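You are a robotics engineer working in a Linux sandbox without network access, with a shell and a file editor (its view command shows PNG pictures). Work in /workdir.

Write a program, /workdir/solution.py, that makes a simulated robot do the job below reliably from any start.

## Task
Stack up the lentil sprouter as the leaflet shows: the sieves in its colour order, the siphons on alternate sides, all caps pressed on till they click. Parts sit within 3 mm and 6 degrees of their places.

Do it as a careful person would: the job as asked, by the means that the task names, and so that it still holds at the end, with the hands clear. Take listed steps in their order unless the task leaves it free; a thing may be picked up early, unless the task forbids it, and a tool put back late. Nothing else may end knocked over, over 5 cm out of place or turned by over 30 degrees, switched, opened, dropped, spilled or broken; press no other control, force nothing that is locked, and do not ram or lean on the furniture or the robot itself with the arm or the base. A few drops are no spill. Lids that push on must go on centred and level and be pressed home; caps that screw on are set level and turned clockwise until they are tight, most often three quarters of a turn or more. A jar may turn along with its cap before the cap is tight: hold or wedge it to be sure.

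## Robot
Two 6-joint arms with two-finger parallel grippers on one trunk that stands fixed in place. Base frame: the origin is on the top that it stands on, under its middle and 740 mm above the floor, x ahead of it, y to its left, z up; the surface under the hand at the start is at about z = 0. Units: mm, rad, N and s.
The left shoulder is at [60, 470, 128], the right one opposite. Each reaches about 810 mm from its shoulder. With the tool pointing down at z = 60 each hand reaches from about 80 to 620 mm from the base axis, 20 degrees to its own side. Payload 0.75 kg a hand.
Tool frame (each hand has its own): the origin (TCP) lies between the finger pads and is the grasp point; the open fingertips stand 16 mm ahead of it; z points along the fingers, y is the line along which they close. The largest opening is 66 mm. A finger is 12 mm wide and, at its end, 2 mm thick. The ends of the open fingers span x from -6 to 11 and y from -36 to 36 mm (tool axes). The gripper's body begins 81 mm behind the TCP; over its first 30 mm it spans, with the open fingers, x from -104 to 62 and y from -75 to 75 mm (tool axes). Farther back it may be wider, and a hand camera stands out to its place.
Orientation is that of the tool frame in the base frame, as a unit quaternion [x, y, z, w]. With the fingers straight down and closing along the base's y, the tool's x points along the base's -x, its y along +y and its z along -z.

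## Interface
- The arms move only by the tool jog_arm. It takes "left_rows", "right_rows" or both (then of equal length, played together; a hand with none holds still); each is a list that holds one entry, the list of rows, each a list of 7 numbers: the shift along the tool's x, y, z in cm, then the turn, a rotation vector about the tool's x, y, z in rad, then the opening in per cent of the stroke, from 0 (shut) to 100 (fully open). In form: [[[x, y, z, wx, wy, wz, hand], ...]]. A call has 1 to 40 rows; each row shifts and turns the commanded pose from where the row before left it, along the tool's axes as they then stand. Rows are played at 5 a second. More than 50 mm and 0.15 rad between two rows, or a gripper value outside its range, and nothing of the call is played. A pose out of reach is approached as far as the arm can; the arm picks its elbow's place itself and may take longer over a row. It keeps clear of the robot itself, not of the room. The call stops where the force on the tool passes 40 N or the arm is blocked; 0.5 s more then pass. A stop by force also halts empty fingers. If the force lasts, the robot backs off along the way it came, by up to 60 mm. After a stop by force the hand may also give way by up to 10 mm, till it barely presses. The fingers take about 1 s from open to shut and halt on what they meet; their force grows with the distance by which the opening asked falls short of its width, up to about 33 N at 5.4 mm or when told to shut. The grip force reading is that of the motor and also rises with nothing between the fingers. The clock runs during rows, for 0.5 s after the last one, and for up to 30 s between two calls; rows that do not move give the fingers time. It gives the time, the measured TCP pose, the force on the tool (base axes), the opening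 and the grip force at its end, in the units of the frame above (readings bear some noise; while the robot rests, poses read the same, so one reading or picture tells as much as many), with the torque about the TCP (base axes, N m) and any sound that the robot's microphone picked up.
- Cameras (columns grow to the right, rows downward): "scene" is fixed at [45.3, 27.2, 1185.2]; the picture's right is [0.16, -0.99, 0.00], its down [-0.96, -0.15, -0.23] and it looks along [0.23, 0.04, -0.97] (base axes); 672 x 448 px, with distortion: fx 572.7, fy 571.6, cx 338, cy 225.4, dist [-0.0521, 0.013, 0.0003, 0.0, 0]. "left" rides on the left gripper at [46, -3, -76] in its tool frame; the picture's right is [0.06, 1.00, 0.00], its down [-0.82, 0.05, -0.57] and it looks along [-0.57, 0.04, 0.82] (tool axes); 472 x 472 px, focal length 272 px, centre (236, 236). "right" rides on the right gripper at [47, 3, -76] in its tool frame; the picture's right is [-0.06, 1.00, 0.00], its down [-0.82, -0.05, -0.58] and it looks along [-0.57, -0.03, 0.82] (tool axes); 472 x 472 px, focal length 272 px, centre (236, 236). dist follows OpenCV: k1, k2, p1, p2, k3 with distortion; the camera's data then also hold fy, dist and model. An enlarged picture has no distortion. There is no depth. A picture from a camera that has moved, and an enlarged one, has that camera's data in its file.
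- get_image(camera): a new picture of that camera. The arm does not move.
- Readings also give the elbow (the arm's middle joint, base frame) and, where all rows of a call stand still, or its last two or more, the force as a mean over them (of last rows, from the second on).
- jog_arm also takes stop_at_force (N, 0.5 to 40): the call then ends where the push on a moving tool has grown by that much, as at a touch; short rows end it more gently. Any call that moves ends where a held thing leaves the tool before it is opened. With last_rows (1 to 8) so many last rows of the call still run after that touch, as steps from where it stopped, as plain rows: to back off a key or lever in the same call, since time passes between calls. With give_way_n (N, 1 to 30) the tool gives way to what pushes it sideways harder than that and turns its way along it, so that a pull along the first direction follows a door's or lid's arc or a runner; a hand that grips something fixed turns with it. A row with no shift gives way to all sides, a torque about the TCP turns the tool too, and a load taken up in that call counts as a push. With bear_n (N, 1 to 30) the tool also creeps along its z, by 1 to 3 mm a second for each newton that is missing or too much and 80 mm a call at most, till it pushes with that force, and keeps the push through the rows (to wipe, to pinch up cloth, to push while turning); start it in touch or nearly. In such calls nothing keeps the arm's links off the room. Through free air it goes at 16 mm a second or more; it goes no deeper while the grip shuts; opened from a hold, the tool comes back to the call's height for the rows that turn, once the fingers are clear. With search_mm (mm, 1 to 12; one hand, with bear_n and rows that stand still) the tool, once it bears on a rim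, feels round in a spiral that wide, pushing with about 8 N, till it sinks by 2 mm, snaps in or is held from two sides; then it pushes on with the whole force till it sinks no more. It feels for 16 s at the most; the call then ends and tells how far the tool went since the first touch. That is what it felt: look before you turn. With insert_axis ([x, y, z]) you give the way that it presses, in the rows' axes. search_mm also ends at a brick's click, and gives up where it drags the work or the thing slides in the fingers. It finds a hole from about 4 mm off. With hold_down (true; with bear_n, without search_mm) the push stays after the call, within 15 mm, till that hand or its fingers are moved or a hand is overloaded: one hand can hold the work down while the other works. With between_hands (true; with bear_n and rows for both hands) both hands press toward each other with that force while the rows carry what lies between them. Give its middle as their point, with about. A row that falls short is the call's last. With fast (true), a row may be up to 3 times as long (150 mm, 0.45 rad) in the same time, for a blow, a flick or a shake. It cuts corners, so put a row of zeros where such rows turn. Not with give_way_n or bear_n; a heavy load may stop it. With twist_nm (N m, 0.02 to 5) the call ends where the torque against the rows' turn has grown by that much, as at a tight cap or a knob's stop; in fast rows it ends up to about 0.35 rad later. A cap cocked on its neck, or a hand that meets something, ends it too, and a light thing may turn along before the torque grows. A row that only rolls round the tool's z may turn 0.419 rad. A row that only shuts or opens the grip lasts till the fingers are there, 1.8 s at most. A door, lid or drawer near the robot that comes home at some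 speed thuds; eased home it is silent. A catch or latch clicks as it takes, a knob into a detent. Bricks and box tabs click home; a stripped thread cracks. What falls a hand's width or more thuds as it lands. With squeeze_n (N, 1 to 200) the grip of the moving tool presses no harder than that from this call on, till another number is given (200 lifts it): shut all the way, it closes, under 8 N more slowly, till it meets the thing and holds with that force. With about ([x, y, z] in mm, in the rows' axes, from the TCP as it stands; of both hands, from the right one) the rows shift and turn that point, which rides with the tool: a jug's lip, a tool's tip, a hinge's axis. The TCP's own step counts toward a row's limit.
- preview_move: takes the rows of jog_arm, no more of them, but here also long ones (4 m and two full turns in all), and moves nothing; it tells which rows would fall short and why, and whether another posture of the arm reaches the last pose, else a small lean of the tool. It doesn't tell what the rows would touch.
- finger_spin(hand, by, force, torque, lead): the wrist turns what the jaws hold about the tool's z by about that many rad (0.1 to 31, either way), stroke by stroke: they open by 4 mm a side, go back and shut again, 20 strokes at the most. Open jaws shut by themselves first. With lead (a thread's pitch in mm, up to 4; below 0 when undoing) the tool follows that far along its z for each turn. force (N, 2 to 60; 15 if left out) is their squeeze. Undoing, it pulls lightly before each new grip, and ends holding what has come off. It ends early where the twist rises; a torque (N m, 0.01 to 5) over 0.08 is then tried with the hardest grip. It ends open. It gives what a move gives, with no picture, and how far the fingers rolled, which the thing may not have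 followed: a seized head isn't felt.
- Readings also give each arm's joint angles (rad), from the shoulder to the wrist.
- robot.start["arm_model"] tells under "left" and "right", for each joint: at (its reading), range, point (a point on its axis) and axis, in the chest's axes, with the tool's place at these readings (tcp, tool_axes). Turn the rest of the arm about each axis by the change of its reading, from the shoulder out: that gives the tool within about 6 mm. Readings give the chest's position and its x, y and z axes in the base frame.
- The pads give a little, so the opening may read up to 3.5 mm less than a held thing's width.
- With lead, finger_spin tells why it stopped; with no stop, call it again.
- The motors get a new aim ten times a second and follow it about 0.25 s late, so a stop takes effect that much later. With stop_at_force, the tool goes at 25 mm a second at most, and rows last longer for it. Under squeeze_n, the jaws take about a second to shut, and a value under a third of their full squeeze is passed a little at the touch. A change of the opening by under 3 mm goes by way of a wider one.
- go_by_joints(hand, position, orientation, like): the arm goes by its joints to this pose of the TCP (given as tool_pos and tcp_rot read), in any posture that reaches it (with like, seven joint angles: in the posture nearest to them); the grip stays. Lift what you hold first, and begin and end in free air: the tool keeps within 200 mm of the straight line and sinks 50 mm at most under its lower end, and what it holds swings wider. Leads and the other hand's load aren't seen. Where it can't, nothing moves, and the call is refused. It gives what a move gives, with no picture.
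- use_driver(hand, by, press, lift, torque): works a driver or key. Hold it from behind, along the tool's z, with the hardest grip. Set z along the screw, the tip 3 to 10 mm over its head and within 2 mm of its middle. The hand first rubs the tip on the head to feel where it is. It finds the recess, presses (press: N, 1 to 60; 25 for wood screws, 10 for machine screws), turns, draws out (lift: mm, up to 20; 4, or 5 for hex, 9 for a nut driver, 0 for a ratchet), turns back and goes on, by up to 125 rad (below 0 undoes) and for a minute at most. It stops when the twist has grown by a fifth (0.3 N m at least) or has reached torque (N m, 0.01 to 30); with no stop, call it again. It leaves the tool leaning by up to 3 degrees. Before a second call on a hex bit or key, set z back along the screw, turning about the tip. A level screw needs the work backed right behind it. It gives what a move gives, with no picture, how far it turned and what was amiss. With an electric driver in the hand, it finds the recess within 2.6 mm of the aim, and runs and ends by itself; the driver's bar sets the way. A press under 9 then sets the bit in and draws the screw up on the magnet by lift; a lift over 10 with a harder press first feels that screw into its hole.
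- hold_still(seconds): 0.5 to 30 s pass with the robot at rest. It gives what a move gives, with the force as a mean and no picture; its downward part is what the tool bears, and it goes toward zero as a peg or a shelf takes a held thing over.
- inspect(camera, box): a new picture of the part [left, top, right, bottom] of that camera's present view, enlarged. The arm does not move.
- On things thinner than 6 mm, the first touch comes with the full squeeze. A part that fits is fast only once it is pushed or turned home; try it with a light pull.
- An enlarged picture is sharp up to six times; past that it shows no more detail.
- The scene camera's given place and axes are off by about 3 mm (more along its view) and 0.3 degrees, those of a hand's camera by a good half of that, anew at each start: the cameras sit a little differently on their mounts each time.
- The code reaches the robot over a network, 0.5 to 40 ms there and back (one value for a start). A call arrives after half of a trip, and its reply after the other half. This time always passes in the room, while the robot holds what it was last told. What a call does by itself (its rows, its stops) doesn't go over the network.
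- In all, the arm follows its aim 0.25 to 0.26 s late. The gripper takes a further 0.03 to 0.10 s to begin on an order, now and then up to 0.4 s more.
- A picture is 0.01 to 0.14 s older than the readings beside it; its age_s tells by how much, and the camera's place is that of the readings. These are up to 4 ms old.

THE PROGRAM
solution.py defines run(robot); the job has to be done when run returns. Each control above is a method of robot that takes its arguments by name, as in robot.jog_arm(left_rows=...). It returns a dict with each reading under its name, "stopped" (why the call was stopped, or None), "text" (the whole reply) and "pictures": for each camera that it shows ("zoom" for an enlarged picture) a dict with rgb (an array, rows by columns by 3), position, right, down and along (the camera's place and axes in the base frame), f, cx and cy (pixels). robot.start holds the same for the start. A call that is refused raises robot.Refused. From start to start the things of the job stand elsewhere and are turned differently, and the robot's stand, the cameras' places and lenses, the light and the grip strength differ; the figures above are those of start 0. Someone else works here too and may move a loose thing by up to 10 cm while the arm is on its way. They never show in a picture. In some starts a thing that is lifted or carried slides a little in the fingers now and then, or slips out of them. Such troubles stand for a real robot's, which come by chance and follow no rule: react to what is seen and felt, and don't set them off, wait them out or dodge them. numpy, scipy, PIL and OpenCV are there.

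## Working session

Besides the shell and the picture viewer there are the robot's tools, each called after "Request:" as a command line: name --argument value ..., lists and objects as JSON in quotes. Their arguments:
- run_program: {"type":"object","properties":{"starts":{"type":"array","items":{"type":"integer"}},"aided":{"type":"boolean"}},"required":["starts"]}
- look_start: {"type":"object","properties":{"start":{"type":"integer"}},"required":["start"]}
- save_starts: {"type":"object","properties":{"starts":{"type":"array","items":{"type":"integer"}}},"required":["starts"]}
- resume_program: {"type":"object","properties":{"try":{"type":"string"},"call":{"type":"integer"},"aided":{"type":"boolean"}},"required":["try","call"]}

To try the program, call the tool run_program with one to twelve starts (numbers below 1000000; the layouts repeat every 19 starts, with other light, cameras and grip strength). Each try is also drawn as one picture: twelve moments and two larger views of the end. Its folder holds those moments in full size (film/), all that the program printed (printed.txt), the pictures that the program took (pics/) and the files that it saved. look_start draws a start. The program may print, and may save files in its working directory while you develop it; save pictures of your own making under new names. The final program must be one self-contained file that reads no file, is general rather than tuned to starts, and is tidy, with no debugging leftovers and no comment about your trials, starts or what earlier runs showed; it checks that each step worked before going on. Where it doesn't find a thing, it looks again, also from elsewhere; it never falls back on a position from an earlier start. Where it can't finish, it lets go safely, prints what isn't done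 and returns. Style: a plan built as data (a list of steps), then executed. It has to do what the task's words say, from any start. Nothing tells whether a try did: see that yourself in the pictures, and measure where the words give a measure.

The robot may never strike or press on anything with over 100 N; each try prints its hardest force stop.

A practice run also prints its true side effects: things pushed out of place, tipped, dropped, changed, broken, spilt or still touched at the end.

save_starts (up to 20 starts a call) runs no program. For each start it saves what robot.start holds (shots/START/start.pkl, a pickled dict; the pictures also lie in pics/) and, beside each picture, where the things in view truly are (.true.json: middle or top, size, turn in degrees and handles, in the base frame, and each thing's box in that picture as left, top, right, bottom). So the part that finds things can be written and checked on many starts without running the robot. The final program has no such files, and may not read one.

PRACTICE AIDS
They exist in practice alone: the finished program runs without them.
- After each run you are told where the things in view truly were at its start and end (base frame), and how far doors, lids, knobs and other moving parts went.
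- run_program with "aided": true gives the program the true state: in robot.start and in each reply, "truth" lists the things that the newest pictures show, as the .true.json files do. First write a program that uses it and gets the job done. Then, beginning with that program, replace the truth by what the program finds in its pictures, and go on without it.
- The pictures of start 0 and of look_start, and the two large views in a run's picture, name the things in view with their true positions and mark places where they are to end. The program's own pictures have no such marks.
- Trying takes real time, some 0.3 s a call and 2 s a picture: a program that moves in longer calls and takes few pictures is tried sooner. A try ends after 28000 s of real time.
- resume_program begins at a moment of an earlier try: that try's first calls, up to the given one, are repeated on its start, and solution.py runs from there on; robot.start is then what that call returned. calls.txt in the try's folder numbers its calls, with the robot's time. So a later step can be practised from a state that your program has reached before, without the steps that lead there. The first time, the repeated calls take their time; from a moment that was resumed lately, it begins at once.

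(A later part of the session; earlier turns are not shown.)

```bash
cd /workdir && ls -la . src dev runs | head -120 && wc -l src/*.py dev/*.py
```

```text
.:
total 156
drwxr-xr-x  9 agent agent  4096 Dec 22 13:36 .
drwxr-xr-x 22 root  root   4096 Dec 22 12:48 ..
-rw-r--r--  1 agent agent 54881 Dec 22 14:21 all.py
drwxr-xr-x  2 agent agent  4096 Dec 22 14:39 dev
drwxr-xr-x  2 agent agent  4096 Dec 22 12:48 pics
drwxr-xr-x 47 agent agent  4096 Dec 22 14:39 runs
drwxr-xr-x 40 agent agent  4096 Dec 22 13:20 shots
-rw-r--r--  1 agent agent 65248 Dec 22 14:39 solution.py
drwxr-xr-x  2 agent agent  4096 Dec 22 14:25 src
drwxr-xr-x  3 agent agent  4096 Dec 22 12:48 start0
drwxr-xr-x  2 agent agent  4096 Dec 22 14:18 view

dev:
total 44072
drwxr-xr-x 2 agent agent     4096 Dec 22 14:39 .
drwxr-xr-x 9 agent agent     4096 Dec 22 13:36 ..
-rw-r--r-- 1 agent agent    80304 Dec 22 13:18 007_start3.pkl
-rw-r--r-- 1 agent agent    76304 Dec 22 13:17 008_start10.pkl
-rw-r--r-- 1 agent agent     1394 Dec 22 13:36 d1.py
-rw-r--r-- 1 agent agent     1370 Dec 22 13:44 d2.py
-rw-r--r-- 1 agent agent     1444 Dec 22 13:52 d3.py
-rw-r--r-- 1 agent agent      661 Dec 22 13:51 d4.py
-rw-r--r-- 1 agent agent 20737791 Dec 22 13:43 detA.pkl
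-rw-r--r-- 1 agent agent 23962180 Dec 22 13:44 detB.pkl
-rw-r--r-- 1 agent agent     1213 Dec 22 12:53 e1.py
-rw-r--r-- 1 agent agent     1786 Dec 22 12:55 e2.py
-rw-r--r-- 1 agent agent     2075 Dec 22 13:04 e3.py
-rw-r--r-- 1 agent agent     1371 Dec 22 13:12 e4.py
-rw-r--r-- 1 agent agent     1087 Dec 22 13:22 e5.py
-rw-r--r-- 1 agent agent     1039 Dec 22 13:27 e6.py
-rw-r--r-- 1 agent agent     2442 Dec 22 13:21 finger.py
-rw-r--r-- 1 agent agent      948 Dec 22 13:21 finger2.py
-rw-r--r-- 1 agent agent      650 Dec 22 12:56 kin1.py
-rw-r--r-- 1 agent agent     1288 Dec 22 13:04 kin2.py
-rw-r--r-- 1 agent agent      919 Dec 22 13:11 kin3.py
-rw-r--r-- 1 agent agent     1183 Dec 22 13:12 kin4.py
-rw-r--r-- 1 agent agent      545 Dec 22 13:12 kin5.py
-rw-r--r-- 1 agent agent      909 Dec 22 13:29 kin6.py
-rw-r--r-- 1 agent agent    39666 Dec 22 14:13 laya.pkl
-rw-r--r-- 1 agent agent    47642 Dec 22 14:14 layb.pkl
-rw-r--r-- 1 agent agent     4445 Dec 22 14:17 layx.pkl
-rw-r--r-- 1 agent agent     8256 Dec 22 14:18 layy.pkl
-rw-r--r-- 1 agent agent     1548 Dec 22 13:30 leaf0.py
-rw-r--r-- 1 agent agent     4824 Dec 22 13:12 lib0.py
-rwxr-xr-x 1 agent agent      208 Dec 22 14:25 mk.sh
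-rw-r--r-- 1 agent agent      705 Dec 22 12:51 mont.py
-rw-r--r-- 1 agent agent     1796 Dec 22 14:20 p1.py
-rw-r--r-- 1 agent agent     1674 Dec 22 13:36 play.py
-rw-r--r-- 1 agent agent      920 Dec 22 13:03 plot.py
-rw-r--r-- 1 agent agent     2395 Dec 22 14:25 rec.py
-rw-r--r-- 1 agent agent     1666 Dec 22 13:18 regress.py
-rw-r--r-- 1 agent agent      591 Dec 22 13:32 s1.py
-rw-r--r-- 1 agent agent     1088 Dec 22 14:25 s2.py
-rw-r--r-- 1 agent agent     2673 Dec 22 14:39 s3.py
-rw-r--r-- 1 agent agent     4781 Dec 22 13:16 shapefit.py
-rw-r--r-- 1 agent agent      767 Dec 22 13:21 stiff.py
-rw-r--r-- 1 agent agent      770 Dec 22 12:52 tile.py
-rw-r--r-- 1 agent agent     2890 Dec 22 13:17 truepose.py

runs:
total 228
drwxr-xr-x 47 agent agent  4096 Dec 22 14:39 .
drwxr-xr-x  9 agent agent  4096 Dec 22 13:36 ..
drwxr-xr-x  3 agent agent  4096 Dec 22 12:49 001_start0
drwxr-xr-x  4 agent agent  4096 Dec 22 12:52 003_start10
drwxr-xr-x  4 agent agent  4096 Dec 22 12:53 004_start10
drwxr-xr-x  4 agent agent  4096 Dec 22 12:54 005_start13
drwxr-xr-x  4 agent agent  4096 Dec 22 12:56 006_start13
drwxr-xr-x  4 agent agent  4096 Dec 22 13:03 007_start10
drwxr-xr-x  4 agent agent  4096 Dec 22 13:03 007_start3
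drwxr-xr-x  4 agent agent  4096 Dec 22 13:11 008_start0
drwxr-xr-x  4 agent agent  4096 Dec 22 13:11 008_start10
drwxr-xr-x  4 agent agent  4096 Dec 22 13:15 009_start0
drwxr-xr-x  4 agent agent  4096 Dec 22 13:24 011_start0
drwxr-xr-x  4 agent agent  4096 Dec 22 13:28 012_start0
drwxr-xr-x  4 agent agent  4096 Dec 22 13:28 012_start10
drwxr-xr-x  4 agent agent  4096 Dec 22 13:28 012_start13
drwxr-xr-x  4 agent agent  4096 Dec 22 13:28 012_start3
drwxr-xr-x  4 agent agent  4096 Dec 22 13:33 013_start0
drwxr-xr-x  4 agent agent  4096 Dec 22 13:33 013_start11
drwxr-xr-x  4 agent agent  4096 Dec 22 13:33 013_start12
drwxr-xr-x  4 agent agent  4096 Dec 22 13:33 013_start13
drwxr-xr-x  4 agent agent  4096 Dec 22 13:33 013_start14
drwxr-xr-x  4 agent agent  4096 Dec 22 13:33 013_start15
drwxr-xr-x  4 agent agent  4096 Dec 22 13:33 013_start16
drwxr-xr-x  4 agent agent  4096 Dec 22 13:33 013_start5
drwxr-xr-x  4 agent agent  4096 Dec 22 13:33 013_start6
drwxr-xr-x  4 agent agent  4096 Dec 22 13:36 014_start1
drwxr-xr-x  4 agent agent  4096 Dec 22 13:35 014_start19
drwxr-xr-x  4 agent agent  4096 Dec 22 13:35 014_start21
drwxr-xr-x  4 agent agent  4096 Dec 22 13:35 014_start24
drwxr-xr-x  4 agent agent  4096 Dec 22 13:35 014_start25
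drwxr-xr-x  4 agent agent  4096 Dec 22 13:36 014_start30
drwxr-xr-x  4 agent agent  4096 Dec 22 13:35 014_start31
drwxr-xr-x  4 agent agent  4096 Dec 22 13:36 014_start32
drwxr-xr-x  4 agent agent  4096 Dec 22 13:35 014_start33
drwxr-xr-x  4 agent agent  4096 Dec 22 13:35 014_start34
drwxr-xr-x  4 agent agent  4096 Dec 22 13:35 014_start35
drwxr-xr-x  4 agent agent  4096 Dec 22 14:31 015_start0
drwxr-xr-x  4 agent agent  4096 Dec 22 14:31 015_start11
drwxr-xr-x  4 agent agent  4096 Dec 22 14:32 015_start16
drwxr-xr-x  4 agent agent  4096 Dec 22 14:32 015_start32
drwxr-xr-x  4 agent agent  4096 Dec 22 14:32 015_start5
drwxr-xr-x  4 agent agent 12288 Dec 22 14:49 016_start1
drwxr-xr-x  4 agent agent 12288 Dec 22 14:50 016_start11
drwxr-xr-x  4 agent agent 12288 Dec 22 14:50 016_start16
drwxr-xr-x  4 agent agent 12288 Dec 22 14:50 016_start32
drwxr-xr-x  4 agent agent 12288 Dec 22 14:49 016_start5

src:
total 80
drwxr-xr-x 2 agent agent  4096 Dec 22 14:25 .
drwxr-xr-x 9 agent agent  4096 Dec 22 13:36 ..
-rw-r--r-- 1 agent agent  2176 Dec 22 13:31 a_geom.py
-rw-r--r-- 1 agent agent  8818 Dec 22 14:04 b_shape.py
-rw-r--r-- 1 agent agent 12001 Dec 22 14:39 c_fit.py
-rw-r--r-- 1 agent agent 10927 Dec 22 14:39 d_arm.py
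-rw-r--r-- 1 agent agent  3352 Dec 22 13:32 e_belief.py
    92 src/a_geom.py
   163 src/b_shape.py
   251 src/c_fit.py
   224 src/d_arm.py
    83 src/e_belief.py
   198 src/f_cell.py
   184 src/g_plan.py
   106 src/h_skills.py
    23 dev/d1.py
    20 dev/d2.py
    18 dev/d3.py
    14 dev/d4.py
    21 dev/e1.py
    29 dev/e2.py
    36 dev/e3.py
    24 dev/e4.py
    23 dev/e5.py
    20 dev/e6.py
    35 dev/finger.py
    16 dev/finger2.py
    15 dev/kin1.py
    25 dev/kin2.py
    19 dev/kin3.py
    19 dev/kin4.py
     9 dev/kin5.py
    20 dev/kin6.py
    24 dev/leaf0.py
    90 dev/lib0.py
    12 dev/mont.py
    34 dev/p1.py
    30 dev/play.py
    16 dev/plot.py
    41 dev/rec.py
    25 dev/regress.py
    13 dev/s1.py
    19 dev/s2.py
    37 dev/s3.py
    67 dev/shapefit.py
    14 dev/stiff.py
    15 dev/tile.py
    41 dev/truepose.py
  2165 total
```

```bash
cd /workdir && cat src/a_geom.py src/b_shape.py src/c_fit.py
```

```text
import itertools
from dataclasses import dataclass
from functools import cache

import cv2
import numpy as np
from scipy.linalg import block_diag
from scipy.spatial.transform import Rotation

# ---------------------------------------------------------------- poses (mm, rad)

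UP = np.array([0.0, 0.0, 1.0])
DEG = np.pi / 180
norm = np.linalg.norm
inv = np.linalg.inv


def rot(vector):
    return cv2.Rodrigues(np.asarray(vector, float))[0]


def rotvec(matrix):
    return Rotation.from_matrix(matrix[:3, :3]).as_rotvec()


def pose(place=(0, 0, 0), turn=None):
    result = np.eye(4)
    result[:3, 3] = place
    if turn is not None:
        result[:3, :3] = turn
    return result


def flat(x, y, z=0.0, yaw=0.0):
    return pose((x, y, z), rot(UP * yaw))


def shifted(frame, by):
    return pose(by) @ frame


def apply(frame, points):
    return np.asarray(points, float) @ frame[:3, :3].T + frame[:3, 3]


def yaw_of(frame):
    return np.arctan2(frame[1, 0], frame[0, 0])


def tilt_of(frame):
    return np.arccos(np.clip(frame[2, 2], -1, 1))


def wrap(angle, period=2 * np.pi):
    return (angle + period / 2) % period - period / 2


def unit(vectors):
    return vectors / np.maximum(norm(vectors, axis=-1, keepdims=True), 1e-9)


def nudged(frame, step):
    """The frame shifted by step[:3] and turned about its own origin by step[3:]."""
    return pose(frame[:3, 3] + step[:3], rot(step[3:]) @ frame[:3, :3])


def offset(frame, origin):
    """The step that nudges origin onto frame."""
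    return np.r_[frame[:3, 3] - origin[:3, 3], rotvec(frame[:3, :3] @ origin[:3, :3].T)]


def skew(v):
    return np.array([[0, -v[2], v[1]], [v[2], 0, -v[0]], [-v[1], v[0], 0.0]])


def lever(arm):
    """Carries a small step of a rigid body to a point that lies arm further on."""
    result = np.eye(6)
    result[:3, 3:] = -skew(arm)
    return result


def spread(shift, turn):
    """A covariance of small steps from standard deviations, each one number or three."""
    return np.diag(np.r_[np.ones(3) * shift, np.ones(3) * turn] ** 2)


def twice(turn):
    """Turns both halves of a small step into other axes."""
    return np.kron(np.eye(2), turn[:3, :3])


# ---------------------------------------------------------------- shapes of the parts

class Solid:
    """A convex profile of (radius, height) points swept round a rectangle or a point."""

    def __init__(self, profile, core=(0, 0), x=0.0):
        self.profile = np.array(profile, float)
        self.core = np.array(core, float)
        self.centre = np.array([x, 0.0])
        sides = unit(np.roll(self.profile, -1, 0) - self.profile)
        self.normals = np.c_[sides[:, 1], -sides[:, 0]]
        self.limits = (self.normals * self.profile).sum(1)
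        self.rings = [np.vstack(columns) for columns in zip(*[
            self.ring(i) for i, (radius, _) in enumerate(self.profile) if radius > FILLED])]

    def ring(self, index):
        """Points along one edge, their tangents and the normals of the two faces there."""
        radius, height = self.profile[index]
        places, outward = [], []
        for quarter, signs in enumerate(QUARTERS):
            out = np.array([np.cos(quarter * np.pi / 2), np.sin(quarter * np.pi / 2)])
            reach = self.core[1 - quarter % 2] + min(radius, 0)
            for along in spaced(-reach, reach, 2.5):
                places.append(out * (self.core + radius) + along * np.array([-out[1], out[0]]))
                outward.append(out)
            for angle in spaced(0, np.pi / 2, 1.5 / max(radius, 0.1)) + quarter * np.pi / 2:
                outward.append(np.array([np.cos(angle), np.sin(angle)]))
                places.append(self.core * signs + radius * outward[-1])
        outward, ones = np.array(outward), np.ones(len(places))
        faces = [np.c_[outward * n[0], ones * n[1]] for n in self.normals[[index - 1, index]]]
        return (np.c_[places + self.centre, ones * height],
                np.c_[-outward[:, 1], outward[:, 0], 0 * ones], *faces)

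    def outline(self, eye):
        """Points, tangents and outward normals of the contour as seen from eye."""
        points, tangents, before, after = self.rings
        rays = eye - points
        turning = (rays * before).sum(1) * (rays * after).sum(1) < 0
        pieces = [(points[turning], tangents[turning], (before + after)[turning])]
        for low, high, normal in zip(self.profile, np.roll(self.profile, -1, 0), self.normals):
            if abs(normal[0]) < 0.3 or min(low[0], high[0]) <= 0 or norm(high - low) < 2.5:
                continue
            for signs, side in itertools.product(QUARTERS, (1, -1)):
                corner = self.centre + self.core * signs
                toward = eye[:2] - corner
                cosine = (low[0] - normal[1] * (eye[2] - low[1]) / normal[0]) / norm(toward)
                angle = np.arctan2(toward[1], toward[0]) + side * np.arccos(np.clip(cosine, -1, 1))
                out = np.array([np.cos(angle), np.sin(angle)])
                if abs(cosine) < 1 and (out * signs > 0).all():
                    a, b = (np.r_[corner + out * end[0], end[1]] for end in (low, high))
                    shares = spaced(0, 1, 1.5 / norm(b - a))[:, None]
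                    pieces.append((a + shares * (b - a), unit(b - a) + 0 * shares,
                                   np.r_[out * normal[0], normal[1]] + 0 * shares))
        return [np.vstack(columns) for columns in zip(*pieces)]

    def distance(self, points):
        """About how far points lie outside the solid; below zero inside."""
        dx = np.abs(points[..., 0] - self.centre[0]) - self.core[0]
        dy = np.abs(points[..., 1]) - self.core[1]
        radius = np.hypot(np.maximum(dx, 0), np.maximum(dy, 0)) + np.minimum(np.maximum(dx, dy), 0)
        return np.max([radius * n[0] + points[..., 2] * n[1] - limit
                       for n, limit in zip(self.normals, self.limits)], axis=0)

    def hides(self, points, eye, margin):
        """Which points lie behind the solid, grown by margin, as seen from eye."""
        rays = unit(eye - points)
        rays[np.abs(rays) < 1e-6] = 1e-6
        wide = self.core + self.profile[:, 0].max()
        low = np.r_[self.centre - wide, self.profile[:, 1].min()] - max(margin, 0)
        high = np.r_[self.centre + wide, self.profile[:, 1].max()] + max(margin, 0)
        a, b = (low - points) / rays, (high - points) / rays
        enter, leave = np.maximum(np.minimum(a, b).max(1), 0), np.maximum(a, b).min(1)
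        crossing = np.flatnonzero(leave > enter)
        lengths = np.linspace(enter[crossing], leave[crossing], 32)[..., None]
        hidden = np.zeros(len(points), bool)
        hidden[crossing] = (self.distance(points[crossing] + lengths * rays[crossing]) < margin).any(0)
        return hidden


QUARTERS = np.array([(1, 1), (-1, 1), (-1, -1), (1, -1)])
FILLED = -100.0


def spaced(low, high, step):
    count = int(round((high - low) / step))
    return low + (np.arange(count) + 0.5) * (high - low) / max(count, 1)


def block(length, width, corner, bottom, top, bevel=0.0, wall=None, x=0.0):
    """A box with round corners; with wall, only a frame of that thickness."""
    inner = FILLED if wall is None else corner - wall
    profile = [(inner, bottom), (corner, bottom), (corner, top - bevel)]
    profile += [(corner - bevel, top)] if bevel else []
    profile += [(inner + bevel, top), (inner, top - bevel)] if wall and bevel else [(inner, top)]
    return Solid(profile, (length / 2 - corner, width / 2 - corner), x)


def post(width, bottom, top, bevel=0.0, wall=None, x=0.0):
    return block(width, width, width / 2, bottom, top, bevel, wall, x)


# Each colour's hue, as log(red / green) and log(blue / green), and the way in which its
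# red, green and blue differ from those of the table.
COLOURS = {"white": ((0.08, -0.12), (-0.45, 0.2, 1)), "red": ((1.1, -0.35), (0.6, -1, -0.3)),
           "green": ((-0.25, -0.42), (-1, 1, 0.2)), "blue": ((-0.2, 0.3), (-1, 0, 1)),
           "orange": ((0.55, -0.62), (1, 0.3, -0.3)), "purple": ((0.33, 0.33), (-0.3, -0.5, 1)),
           "yellow": ((0.17, -0.88), (0.3, 1, -0.3))}


def colour_of(rgb):
    logs = np.log(rgb + 10)
    hues = logs[..., None, ::2] - logs[..., None, 1:2]
    return np.array(list(COLOURS))[norm(hues - [hue for hue, _ in COLOURS.values()], axis=-1).argmin(-1)]


@dataclass(eq=False)
class Shape:
    name: str
    colour: str
    solids: list            # what stands out from the background
    marks: list = ()        # details that show by their shading alone
    clear: list = ()        # what is there but does not show
    period: float = 0.0     # the turn after which its outline is the same; 0 if round
    level: float = 0.0      # the height of its outline as seen from above

    def __post_init__(self):
        self.tint = unit(np.array(COLOURS[self.colour][1], float))
        self.opaque = [*self.solids, *self.marks]
        self.hull = np.array([[*s.centre, *s.core, *s.profile.min(0), *s.profile.max(0)]
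                              for s in (*self.opaque, *self.clear)])
        self.skin = np.vstack([s.rings[0][::min(7, len(s.rings[0]) // 16)]
                               for s in (*self.opaque, *self.clear)])
        self.girth = (self.hull[:, 3] + self.hull[:, 6]).max()


RIM, FOOT, FLOOR = 40.0, 7.0, 9.0
SIPHON_X, SIPHON_TOP, BED_X = 42.0, 20.5, -17.5
LID_TOP, COLLAR_X, COLLAR_TOP, VENT_X, VENT_TOP = 11.0, -36.0, 20.0, 39.0, 21.0
FUNNEL_NECK, FUNNEL_TIP = 31.2, 41.8

PAN = Shape("drip pan", "green",
            [block(120, 85, 2, 10, RIM, 0.8, 3.2), block(140, 105, 12, 0, 10)],
            period=np.pi, level=8)
TRAY = Shape("tray", "white", [block(120.2, 85.2, 8.2, 36.4, RIM, 0.2, 2.95)],
             [block(2.2, 75.4, 1, FLOOR, 16, 0.6, x=23), post(7.7, FLOOR, SIPHON_TOP, 1, x=SIPHON_X)],
             [block(120, 85, 8, FOOT, RIM, wall=3), block(113, 78, 5, 0, FLOOR)],
             period=np.pi, level=39)
LID = Shape("lid", "green", [block(120, 85, 1.5, FOOT, LID_TOP, 0.8), block(113, 78, 3, 0, FOOT)],
            [post(20.7, LID_TOP, COLLAR_TOP, 0.5, 4, x=COLLAR_X),
             post(7.7, LID_TOP, VENT_TOP, 1, x=VENT_X), block(14, 34, 4, LID_TOP, 29.7, 2.2)],
            period=np.pi, level=8)
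FUNNEL = Shape("funnel", "white",
               [Solid([(FILLED, 0), (25, 0), (25, 14.6), (9.4, FUNNEL_NECK), (FILLED, FUNNEL_NECK)])],
               [post(12, FUNNEL_NECK, FUNNEL_TIP, 1)], level=10)
CAP = Shape("siphon cap", "red", [post(15, 0, 18, 1)], level=9)
VENT = Shape("vent cap", "white", [post(21.4, 0, 14.4, 1)], level=7)
LEAFLET = Shape("leaflet", "white", [block(420, 297, 1, -2, 0)], clear=[block(420, 297, 1, -40, 0)])
SIEVES = {colour: Shape(colour + " sieve", colour, [block(76, 76, 5.7, 0, 5)],
                        [post(11.8, 5, 18.4, 0.8)], period=np.pi / 2, level=3)
          for colour in ("blue", "green", "orange", "purple", "yellow")}
PARTS = {PAN: 1, TRAY: 5, LID: 1, **dict.fromkeys(SIEVES.values(), 1), FUNNEL: 1, VENT: 1, CAP: 5}


# ---------------------------------------------------------------- fitting shapes to a picture

class View:
    """A picture without distortion, and the camera that took it."""

    def __init__(self, picture, lens):
        self.rgb = picture["rgb"].astype(np.float32)
        self.focal = picture["f"]
        self.centre = np.array([picture["cx"], picture["cy"]]) - 0.5
        self.lens = lens
        self.camera = lens.frame
        self.blocked = np.zeros(self.rgb.shape[:2], np.uint8)
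        self.balls = np.zeros((0, 4))

    @property
    def eye(self):
        return self.camera[:3, 3]

    def local(self, points):
        return (points - self.eye) @ self.camera[:3, :3]

    def pixels(self, points):
        local = self.local(points)
        return self.centre + self.focal * local[..., :2] / np.maximum(local[..., 2:], 1.0)

    def scale(self, point):
        """Pixels to a millimetre at that point."""
        return self.focal / max(self.local(point)[2], 60.0)

    def shows(self, pixels, border=2):
        size = np.array(self.blocked.shape[::-1])
        whole = np.clip(np.round(pixels), 0, size - 1).astype(int)
        inside = ((pixels >= border) & (pixels <= size - 1 - border)).all(-1)
        return inside & (self.blocked[whole[..., 1], whole[..., 0]] == 0)

    def sees(self, points, covers=()):
        """Which points are in the picture, with neither an arm nor a cover before them."""
        seen = self.shows(self.pixels(points)) & ~behind_balls(self.balls, points, self.eye)
        seen[seen] = ~hidden_by(covers, points[seen], self.eye, 1.0)
        return seen


def behind_balls(balls, points, eye):
    rays, centres = points - eye, balls[:, :3] - eye
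    along = unit(rays) @ centres.T
    return (((centres ** 2).sum(1) - along ** 2 < balls[:, 3] ** 2)
            & (along < norm(rays, axis=1)[:, None]) & (along > 0)).any(1)


def camera_of(picture):
    axes = np.array([picture[name] for name in ("right", "down", "along")]).T
    return pose(picture["position"], Rotation.from_matrix(axes).as_matrix())


def sample(image, pixels):
    """Values of image between its pixels; pixels is rows x columns x 2."""
    return cv2.remap(image, pixels.astype(np.float32), None, cv2.INTER_LINEAR,
                     borderMode=cv2.BORDER_REPLICATE)


def hidden_by(bodies, points, eye, margin):
    hidden = np.zeros(len(points), bool)
    for shape, frame in bodies:
        back = inv(frame)
        for solid in shape.opaque:
            hidden |= solid.hides(apply(back, points), apply(back, eye), margin)
    return hidden


def silhouette(view, shape, frame):
    """The outline of a shape and of its marks: points, normals in the picture and tints."""
    eye = apply(inv(frame), view.eye)
    pieces = [solid.outline(eye) for solid in shape.opaque]
    points, tangents, outward = (np.vstack(columns) @ frame[:3, :3].T for columns in zip(*pieces))
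    points += frame[:3, 3]
    tinted = np.arange(len(points)) < sum(len(piece[0]) for piece in pieces[:len(shape.solids)])
    pixels = view.pixels(points)
    normals = unit(view.pixels(points + 0.1 * tangents) - pixels)[:, ::-1] * (1, -1)
    normals *= np.sign((normals * (view.pixels(points + 0.1 * outward) - pixels)).sum(1))[:, None]
    behind = points + unit(outward) * 0.7 + 200 * unit(points - view.eye)
    facing, outer = ~hidden_by([(shape, frame)], np.r_[points, behind], view.eye, -0.15).reshape(2, -1)
    tinted &= outer
    return points[facing], normals[facing], np.outer(tinted[facing], shape.tint)


def contour(view, shape, frame, covers=()):
    """The visible part of the silhouette, and its share of the whole."""
    points, normals, tints = silhouette(view, shape, frame)
    seen = view.sees(points, covers)
    return points[seen], normals[seen], tints[seen], seen.mean()


def edges_across(view, pixels, normals, tints, reach):
    """The strongest colour steps on each normal: their distances (pixels) and merits (0 to 1)."""
    steps = np.arange(-np.ceil(reach) - 1.5, np.ceil(reach) + 2, 0.5)
    lines = pixels[:, None] + steps[:, None] * normals[:, None]
    sideways = (normals[:, ::-1] * (1, -1))[:, None]
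    colours = sum(sample(view.rgb, lines + k * sideways) for k in (-1.2, 0, 1.2)) / 3
    change = (colours[:, :-3] - colours[:, 3:]) / (
        (colours[:, :-3] + colours[:, 3:]).mean(2, keepdims=True) / 2 + 25)
    change = 1.8 * change - 0.8 * change.mean(2, keepdims=True)
    size = norm(change, axis=2)
    left, middle, right = size[:, :-2], size[:, 1:-1], size[:, 2:]
    peak = (middle >= left) & (middle > right) & (middle > 0.05) & view.shows(lines[:, 2:-3], 1)
    agrees = (change[:, 1:-1] * tints[:, None]).sum(2) / (middle + 1e-6)
    merits = peak * middle / (middle + 0.2) * np.clip(0.55 + 2 * agrees, 0.15, 1)
    places = steps[2:-3] + 0.25 + 0.25 * (left - right) / np.minimum(left + right - 2 * middle, -1e-6)
    best = np.argsort(-merits, axis=1)[:, :5]
    merits = np.take_along_axis(merits, best, 1)
    return np.where(merits > 0, np.take_along_axis(places, best, 1), 0), merits


def edge_rates(view, points, normals, origin):
    """How far each outline point moves along its normal (pixels) as its body is nudged."""
    local = view.local(points)
    slope = np.c_[normals, -(normals * local[:, :2]).sum(1) / local[:, 2]] * view.focal / local[:, 2:]
    slope = slope @ view.camera[:3, :3].T
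    return np.c_[slope, np.cross(points - origin, slope)]


@dataclass
class Fit:
    pose: np.ndarray
    support: float = 0.0        # share of the visible outline that lies on an edge
    detail: float = 0.0         # how strongly the marks show
    share: float = 0.0          # share of the outline that is visible
    count: int = 0              # visible outline points
    colour: np.ndarray = None
    information: np.ndarray = None
    pull: np.ndarray = None


def fit(view, shape, guess, doubt, covers, start, reach):
    """Moves a shape from start until its outline lies on edges.

    guess and its covariance doubt hold the result in place where the picture does not.
    """
    frame, stiffness = start, inv(doubt)
    scale = view.scale(frame[:3, 3])
    finest = max(0.7, 0.22 * scale)
    for widths in np.geomspace(max(reach * 0.6, finest), finest, 12).reshape(3, 4):
        points, normals, tints, share = contour(view, shape, frame, covers)
        pixels, tinted = view.pixels(points), tints.any(1)
        if tinted.sum() < 6:
            return Fit(frame)
        places, merits = edges_across(view, pixels, normals, tints, 2 * widths[0] + 1)
        rates = edge_rates(view, points, normals, frame[:3, 3])
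        strayed, step, rows = offset(frame, guess), np.zeros(6), np.arange(len(points))
        for width in np.repeat(widths, 2):
            misses = places - (rates @ step)[:, None]
            likely = merits * np.exp(-0.5 * (misses / width) ** 2)
            chosen = likely.argmax(1)
            weights = likely[rows, chosen] / width ** 2
            information = rates.T @ (rates * weights[:, None])
            step = np.linalg.solve(information + stiffness,
                                   rates.T @ (weights * places[rows, chosen]) - stiffness @ strayed)
        frame = nudged(frame, step)
    matched = likely.max(1)
    inside = sample(view.rgb, (pixels - 1.5 * scale * normals)[None, tinted])[0]
    return Fit(frame, np.minimum(matched[tinted] / 0.4, 1).mean(),
               matched[~tinted].sum() / ((~tinted).sum() + 10), share, len(points),
               np.median(inside, 0), information, stiffness @ (strayed + step))


def slopes(rgb, tint, blur):
    """The directions in which a picture loses that tint; clear edges all count alike."""
    likeness = np.log(rgb + 25) @ (1.8 * tint - 0.8 * tint.mean()).astype(np.float32)
    slope = -np.dstack(np.gradient(cv2.GaussianBlur(likeness, (0, 0), blur))[::-1])
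    return slope / (norm(slope, axis=2, keepdims=True) + np.float32(0.07 / blur))


def starts_near(view, shape, guess, doubt, covers):
    """The likeliest poses on a grid that spans the doubt, and the grid's pitch in pixels."""
    points, normals, tints, _ = contour(view, shape, guess, covers)
    picked = np.flatnonzero(tints.any(1))
    picked = picked[::len(picked) // 70 + 1]
    if len(picked) < 6:
        return [], 0.0
    points, normals = points[picked], normals[picked]
    root = np.linalg.cholesky(doubt)
    _, sizes, ways = np.linalg.svd(edge_rates(view, points, normals, guess[:3, 3]) @ root)
    sizes *= np.sqrt(2 / len(points))
    if sizes[0] < 1.5:
        return [guess], 1 + 2 * sizes[0]
    pitch = max(2.0, np.prod(sizes[:3] + 1) ** (1 / 3) / 4)
    grid = np.array(list(itertools.product(*[
        np.arange(-int(3.5 * size / pitch), int(3.5 * size / pitch) + 1) * pitch / size
        for size in sizes[:3]])))
    steps = grid @ ways[:3] @ root.T
    turns = Rotation.from_rotvec(steps[:, 3:]).as_matrix().transpose(0, 2, 1)
    pixels = view.pixels((points - guess[:3, 3]) @ turns + (guess[:3, 3] + steps[:, :3])[:, None])
    scores = (sample(slopes(view.rgb, shape.tint, 0.6 * pitch), pixels) * normals).sum(2).mean(1)
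    scores -= 0.004 * (grid ** 2).sum(1)
    starts = []
    while len(starts) < 3 and scores.max() > 0.05:
        best = scores.argmax()
        starts.append(nudged(guess, steps[best]))
        scores[scores < 0.6 * scores[best]] = 0
        scores[norm((grid - grid[best]) * sizes[:3], axis=1) < 2.2 * pitch] = 0
    return starts, 2 * pitch + sizes[3]


def locate(view, shape, guess, doubt, covers=()):
    starts, reach = starts_near(view, shape, guess, doubt, covers)
    return max((fit(view, shape, guess, doubt, covers, start, reach) for start in starts),
               key=lambda result: result.support, default=Fit(guess))


def from_above(view, level, cell=1.5):
    """The picture redrawn as a map of the plane at that height; None if it shows no table."""
    (near, far), (right, left) = TABLE
    grid = np.dstack(np.meshgrid(np.arange(near, far, cell), np.arange(left, right, -cell), [level]))
    pixels = view.pixels(grid)
    shown = view.shows(pixels)
    if shown.sum() < 2000:
        return None
    part = np.ix_(*[np.arange(kept.min(), kept.max() + 1) for kept in np.nonzero(shown)])
    cx, cy = (view.eye - grid[part][0, 0])[:2] * (1, -1) / cell + 0.5
    picture = dict(rgb=sample(view.rgb, pixels[part]), f=(view.eye[2] - level) / cell, cx=cx, cy=cy)
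    plan = View(picture, view.lens)
    plan.camera, plan.blocked = pose(view.eye, np.diag([1, -1, -1])), ~shown[part]
    return plan, grid[part]


def likely_places(view, shape, most):
    """Poses on the table where the picture looks like this shape, the best first."""
    mapped = from_above(view, shape.level)
    if mapped is None:
        return []
    plan, grid = mapped
    middle = grid[~plan.blocked].mean(0)
    half = int(1.3 * norm(shape.skin, axis=1).max() * plan.scale(middle)) + 3
    slope = slopes(plan.rgb, shape.tint, 1.5) * ~plan.blocked[..., None]
    slope = cv2.copyMakeBorder(slope, half, half, half, half, cv2.BORDER_CONSTANT)
    yaws, scores = np.arange(0, max(shape.period, DEG), 5 * DEG), []
    for yaw in yaws:
        points, normals, tints = silhouette(plan, shape, flat(*middle[:2], 0, yaw))
        pixels = plan.pixels(points) - plan.pixels(middle) + 0.7 * normals
        columns, rows = np.clip(np.round(pixels).astype(int).T + half, 0, 2 * half)
        stencil = np.zeros((2 * half + 1, 2 * half + 1, 2), np.float32)
        np.add.at(stencil, (rows, columns), normals * tints.any(1)[:, None] / tints.any(1).sum())
        scores.append(cv2.matchTemplate(slope, stencil, cv2.TM_CCORR))
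    best, places = np.max(scores, axis=0), []
    while len(places) < most and best.max() > 0.2:
        row, column = np.unravel_index(best.argmax(), best.shape)
        yaw = yaws[np.argmax([score[row, column] for score in scores])]
        places.append(flat(*grid[row, column, :2], 0, yaw))
        cv2.circle(best, (int(column), int(row)), half // 3 + 2, 0, -1)
    return places
```

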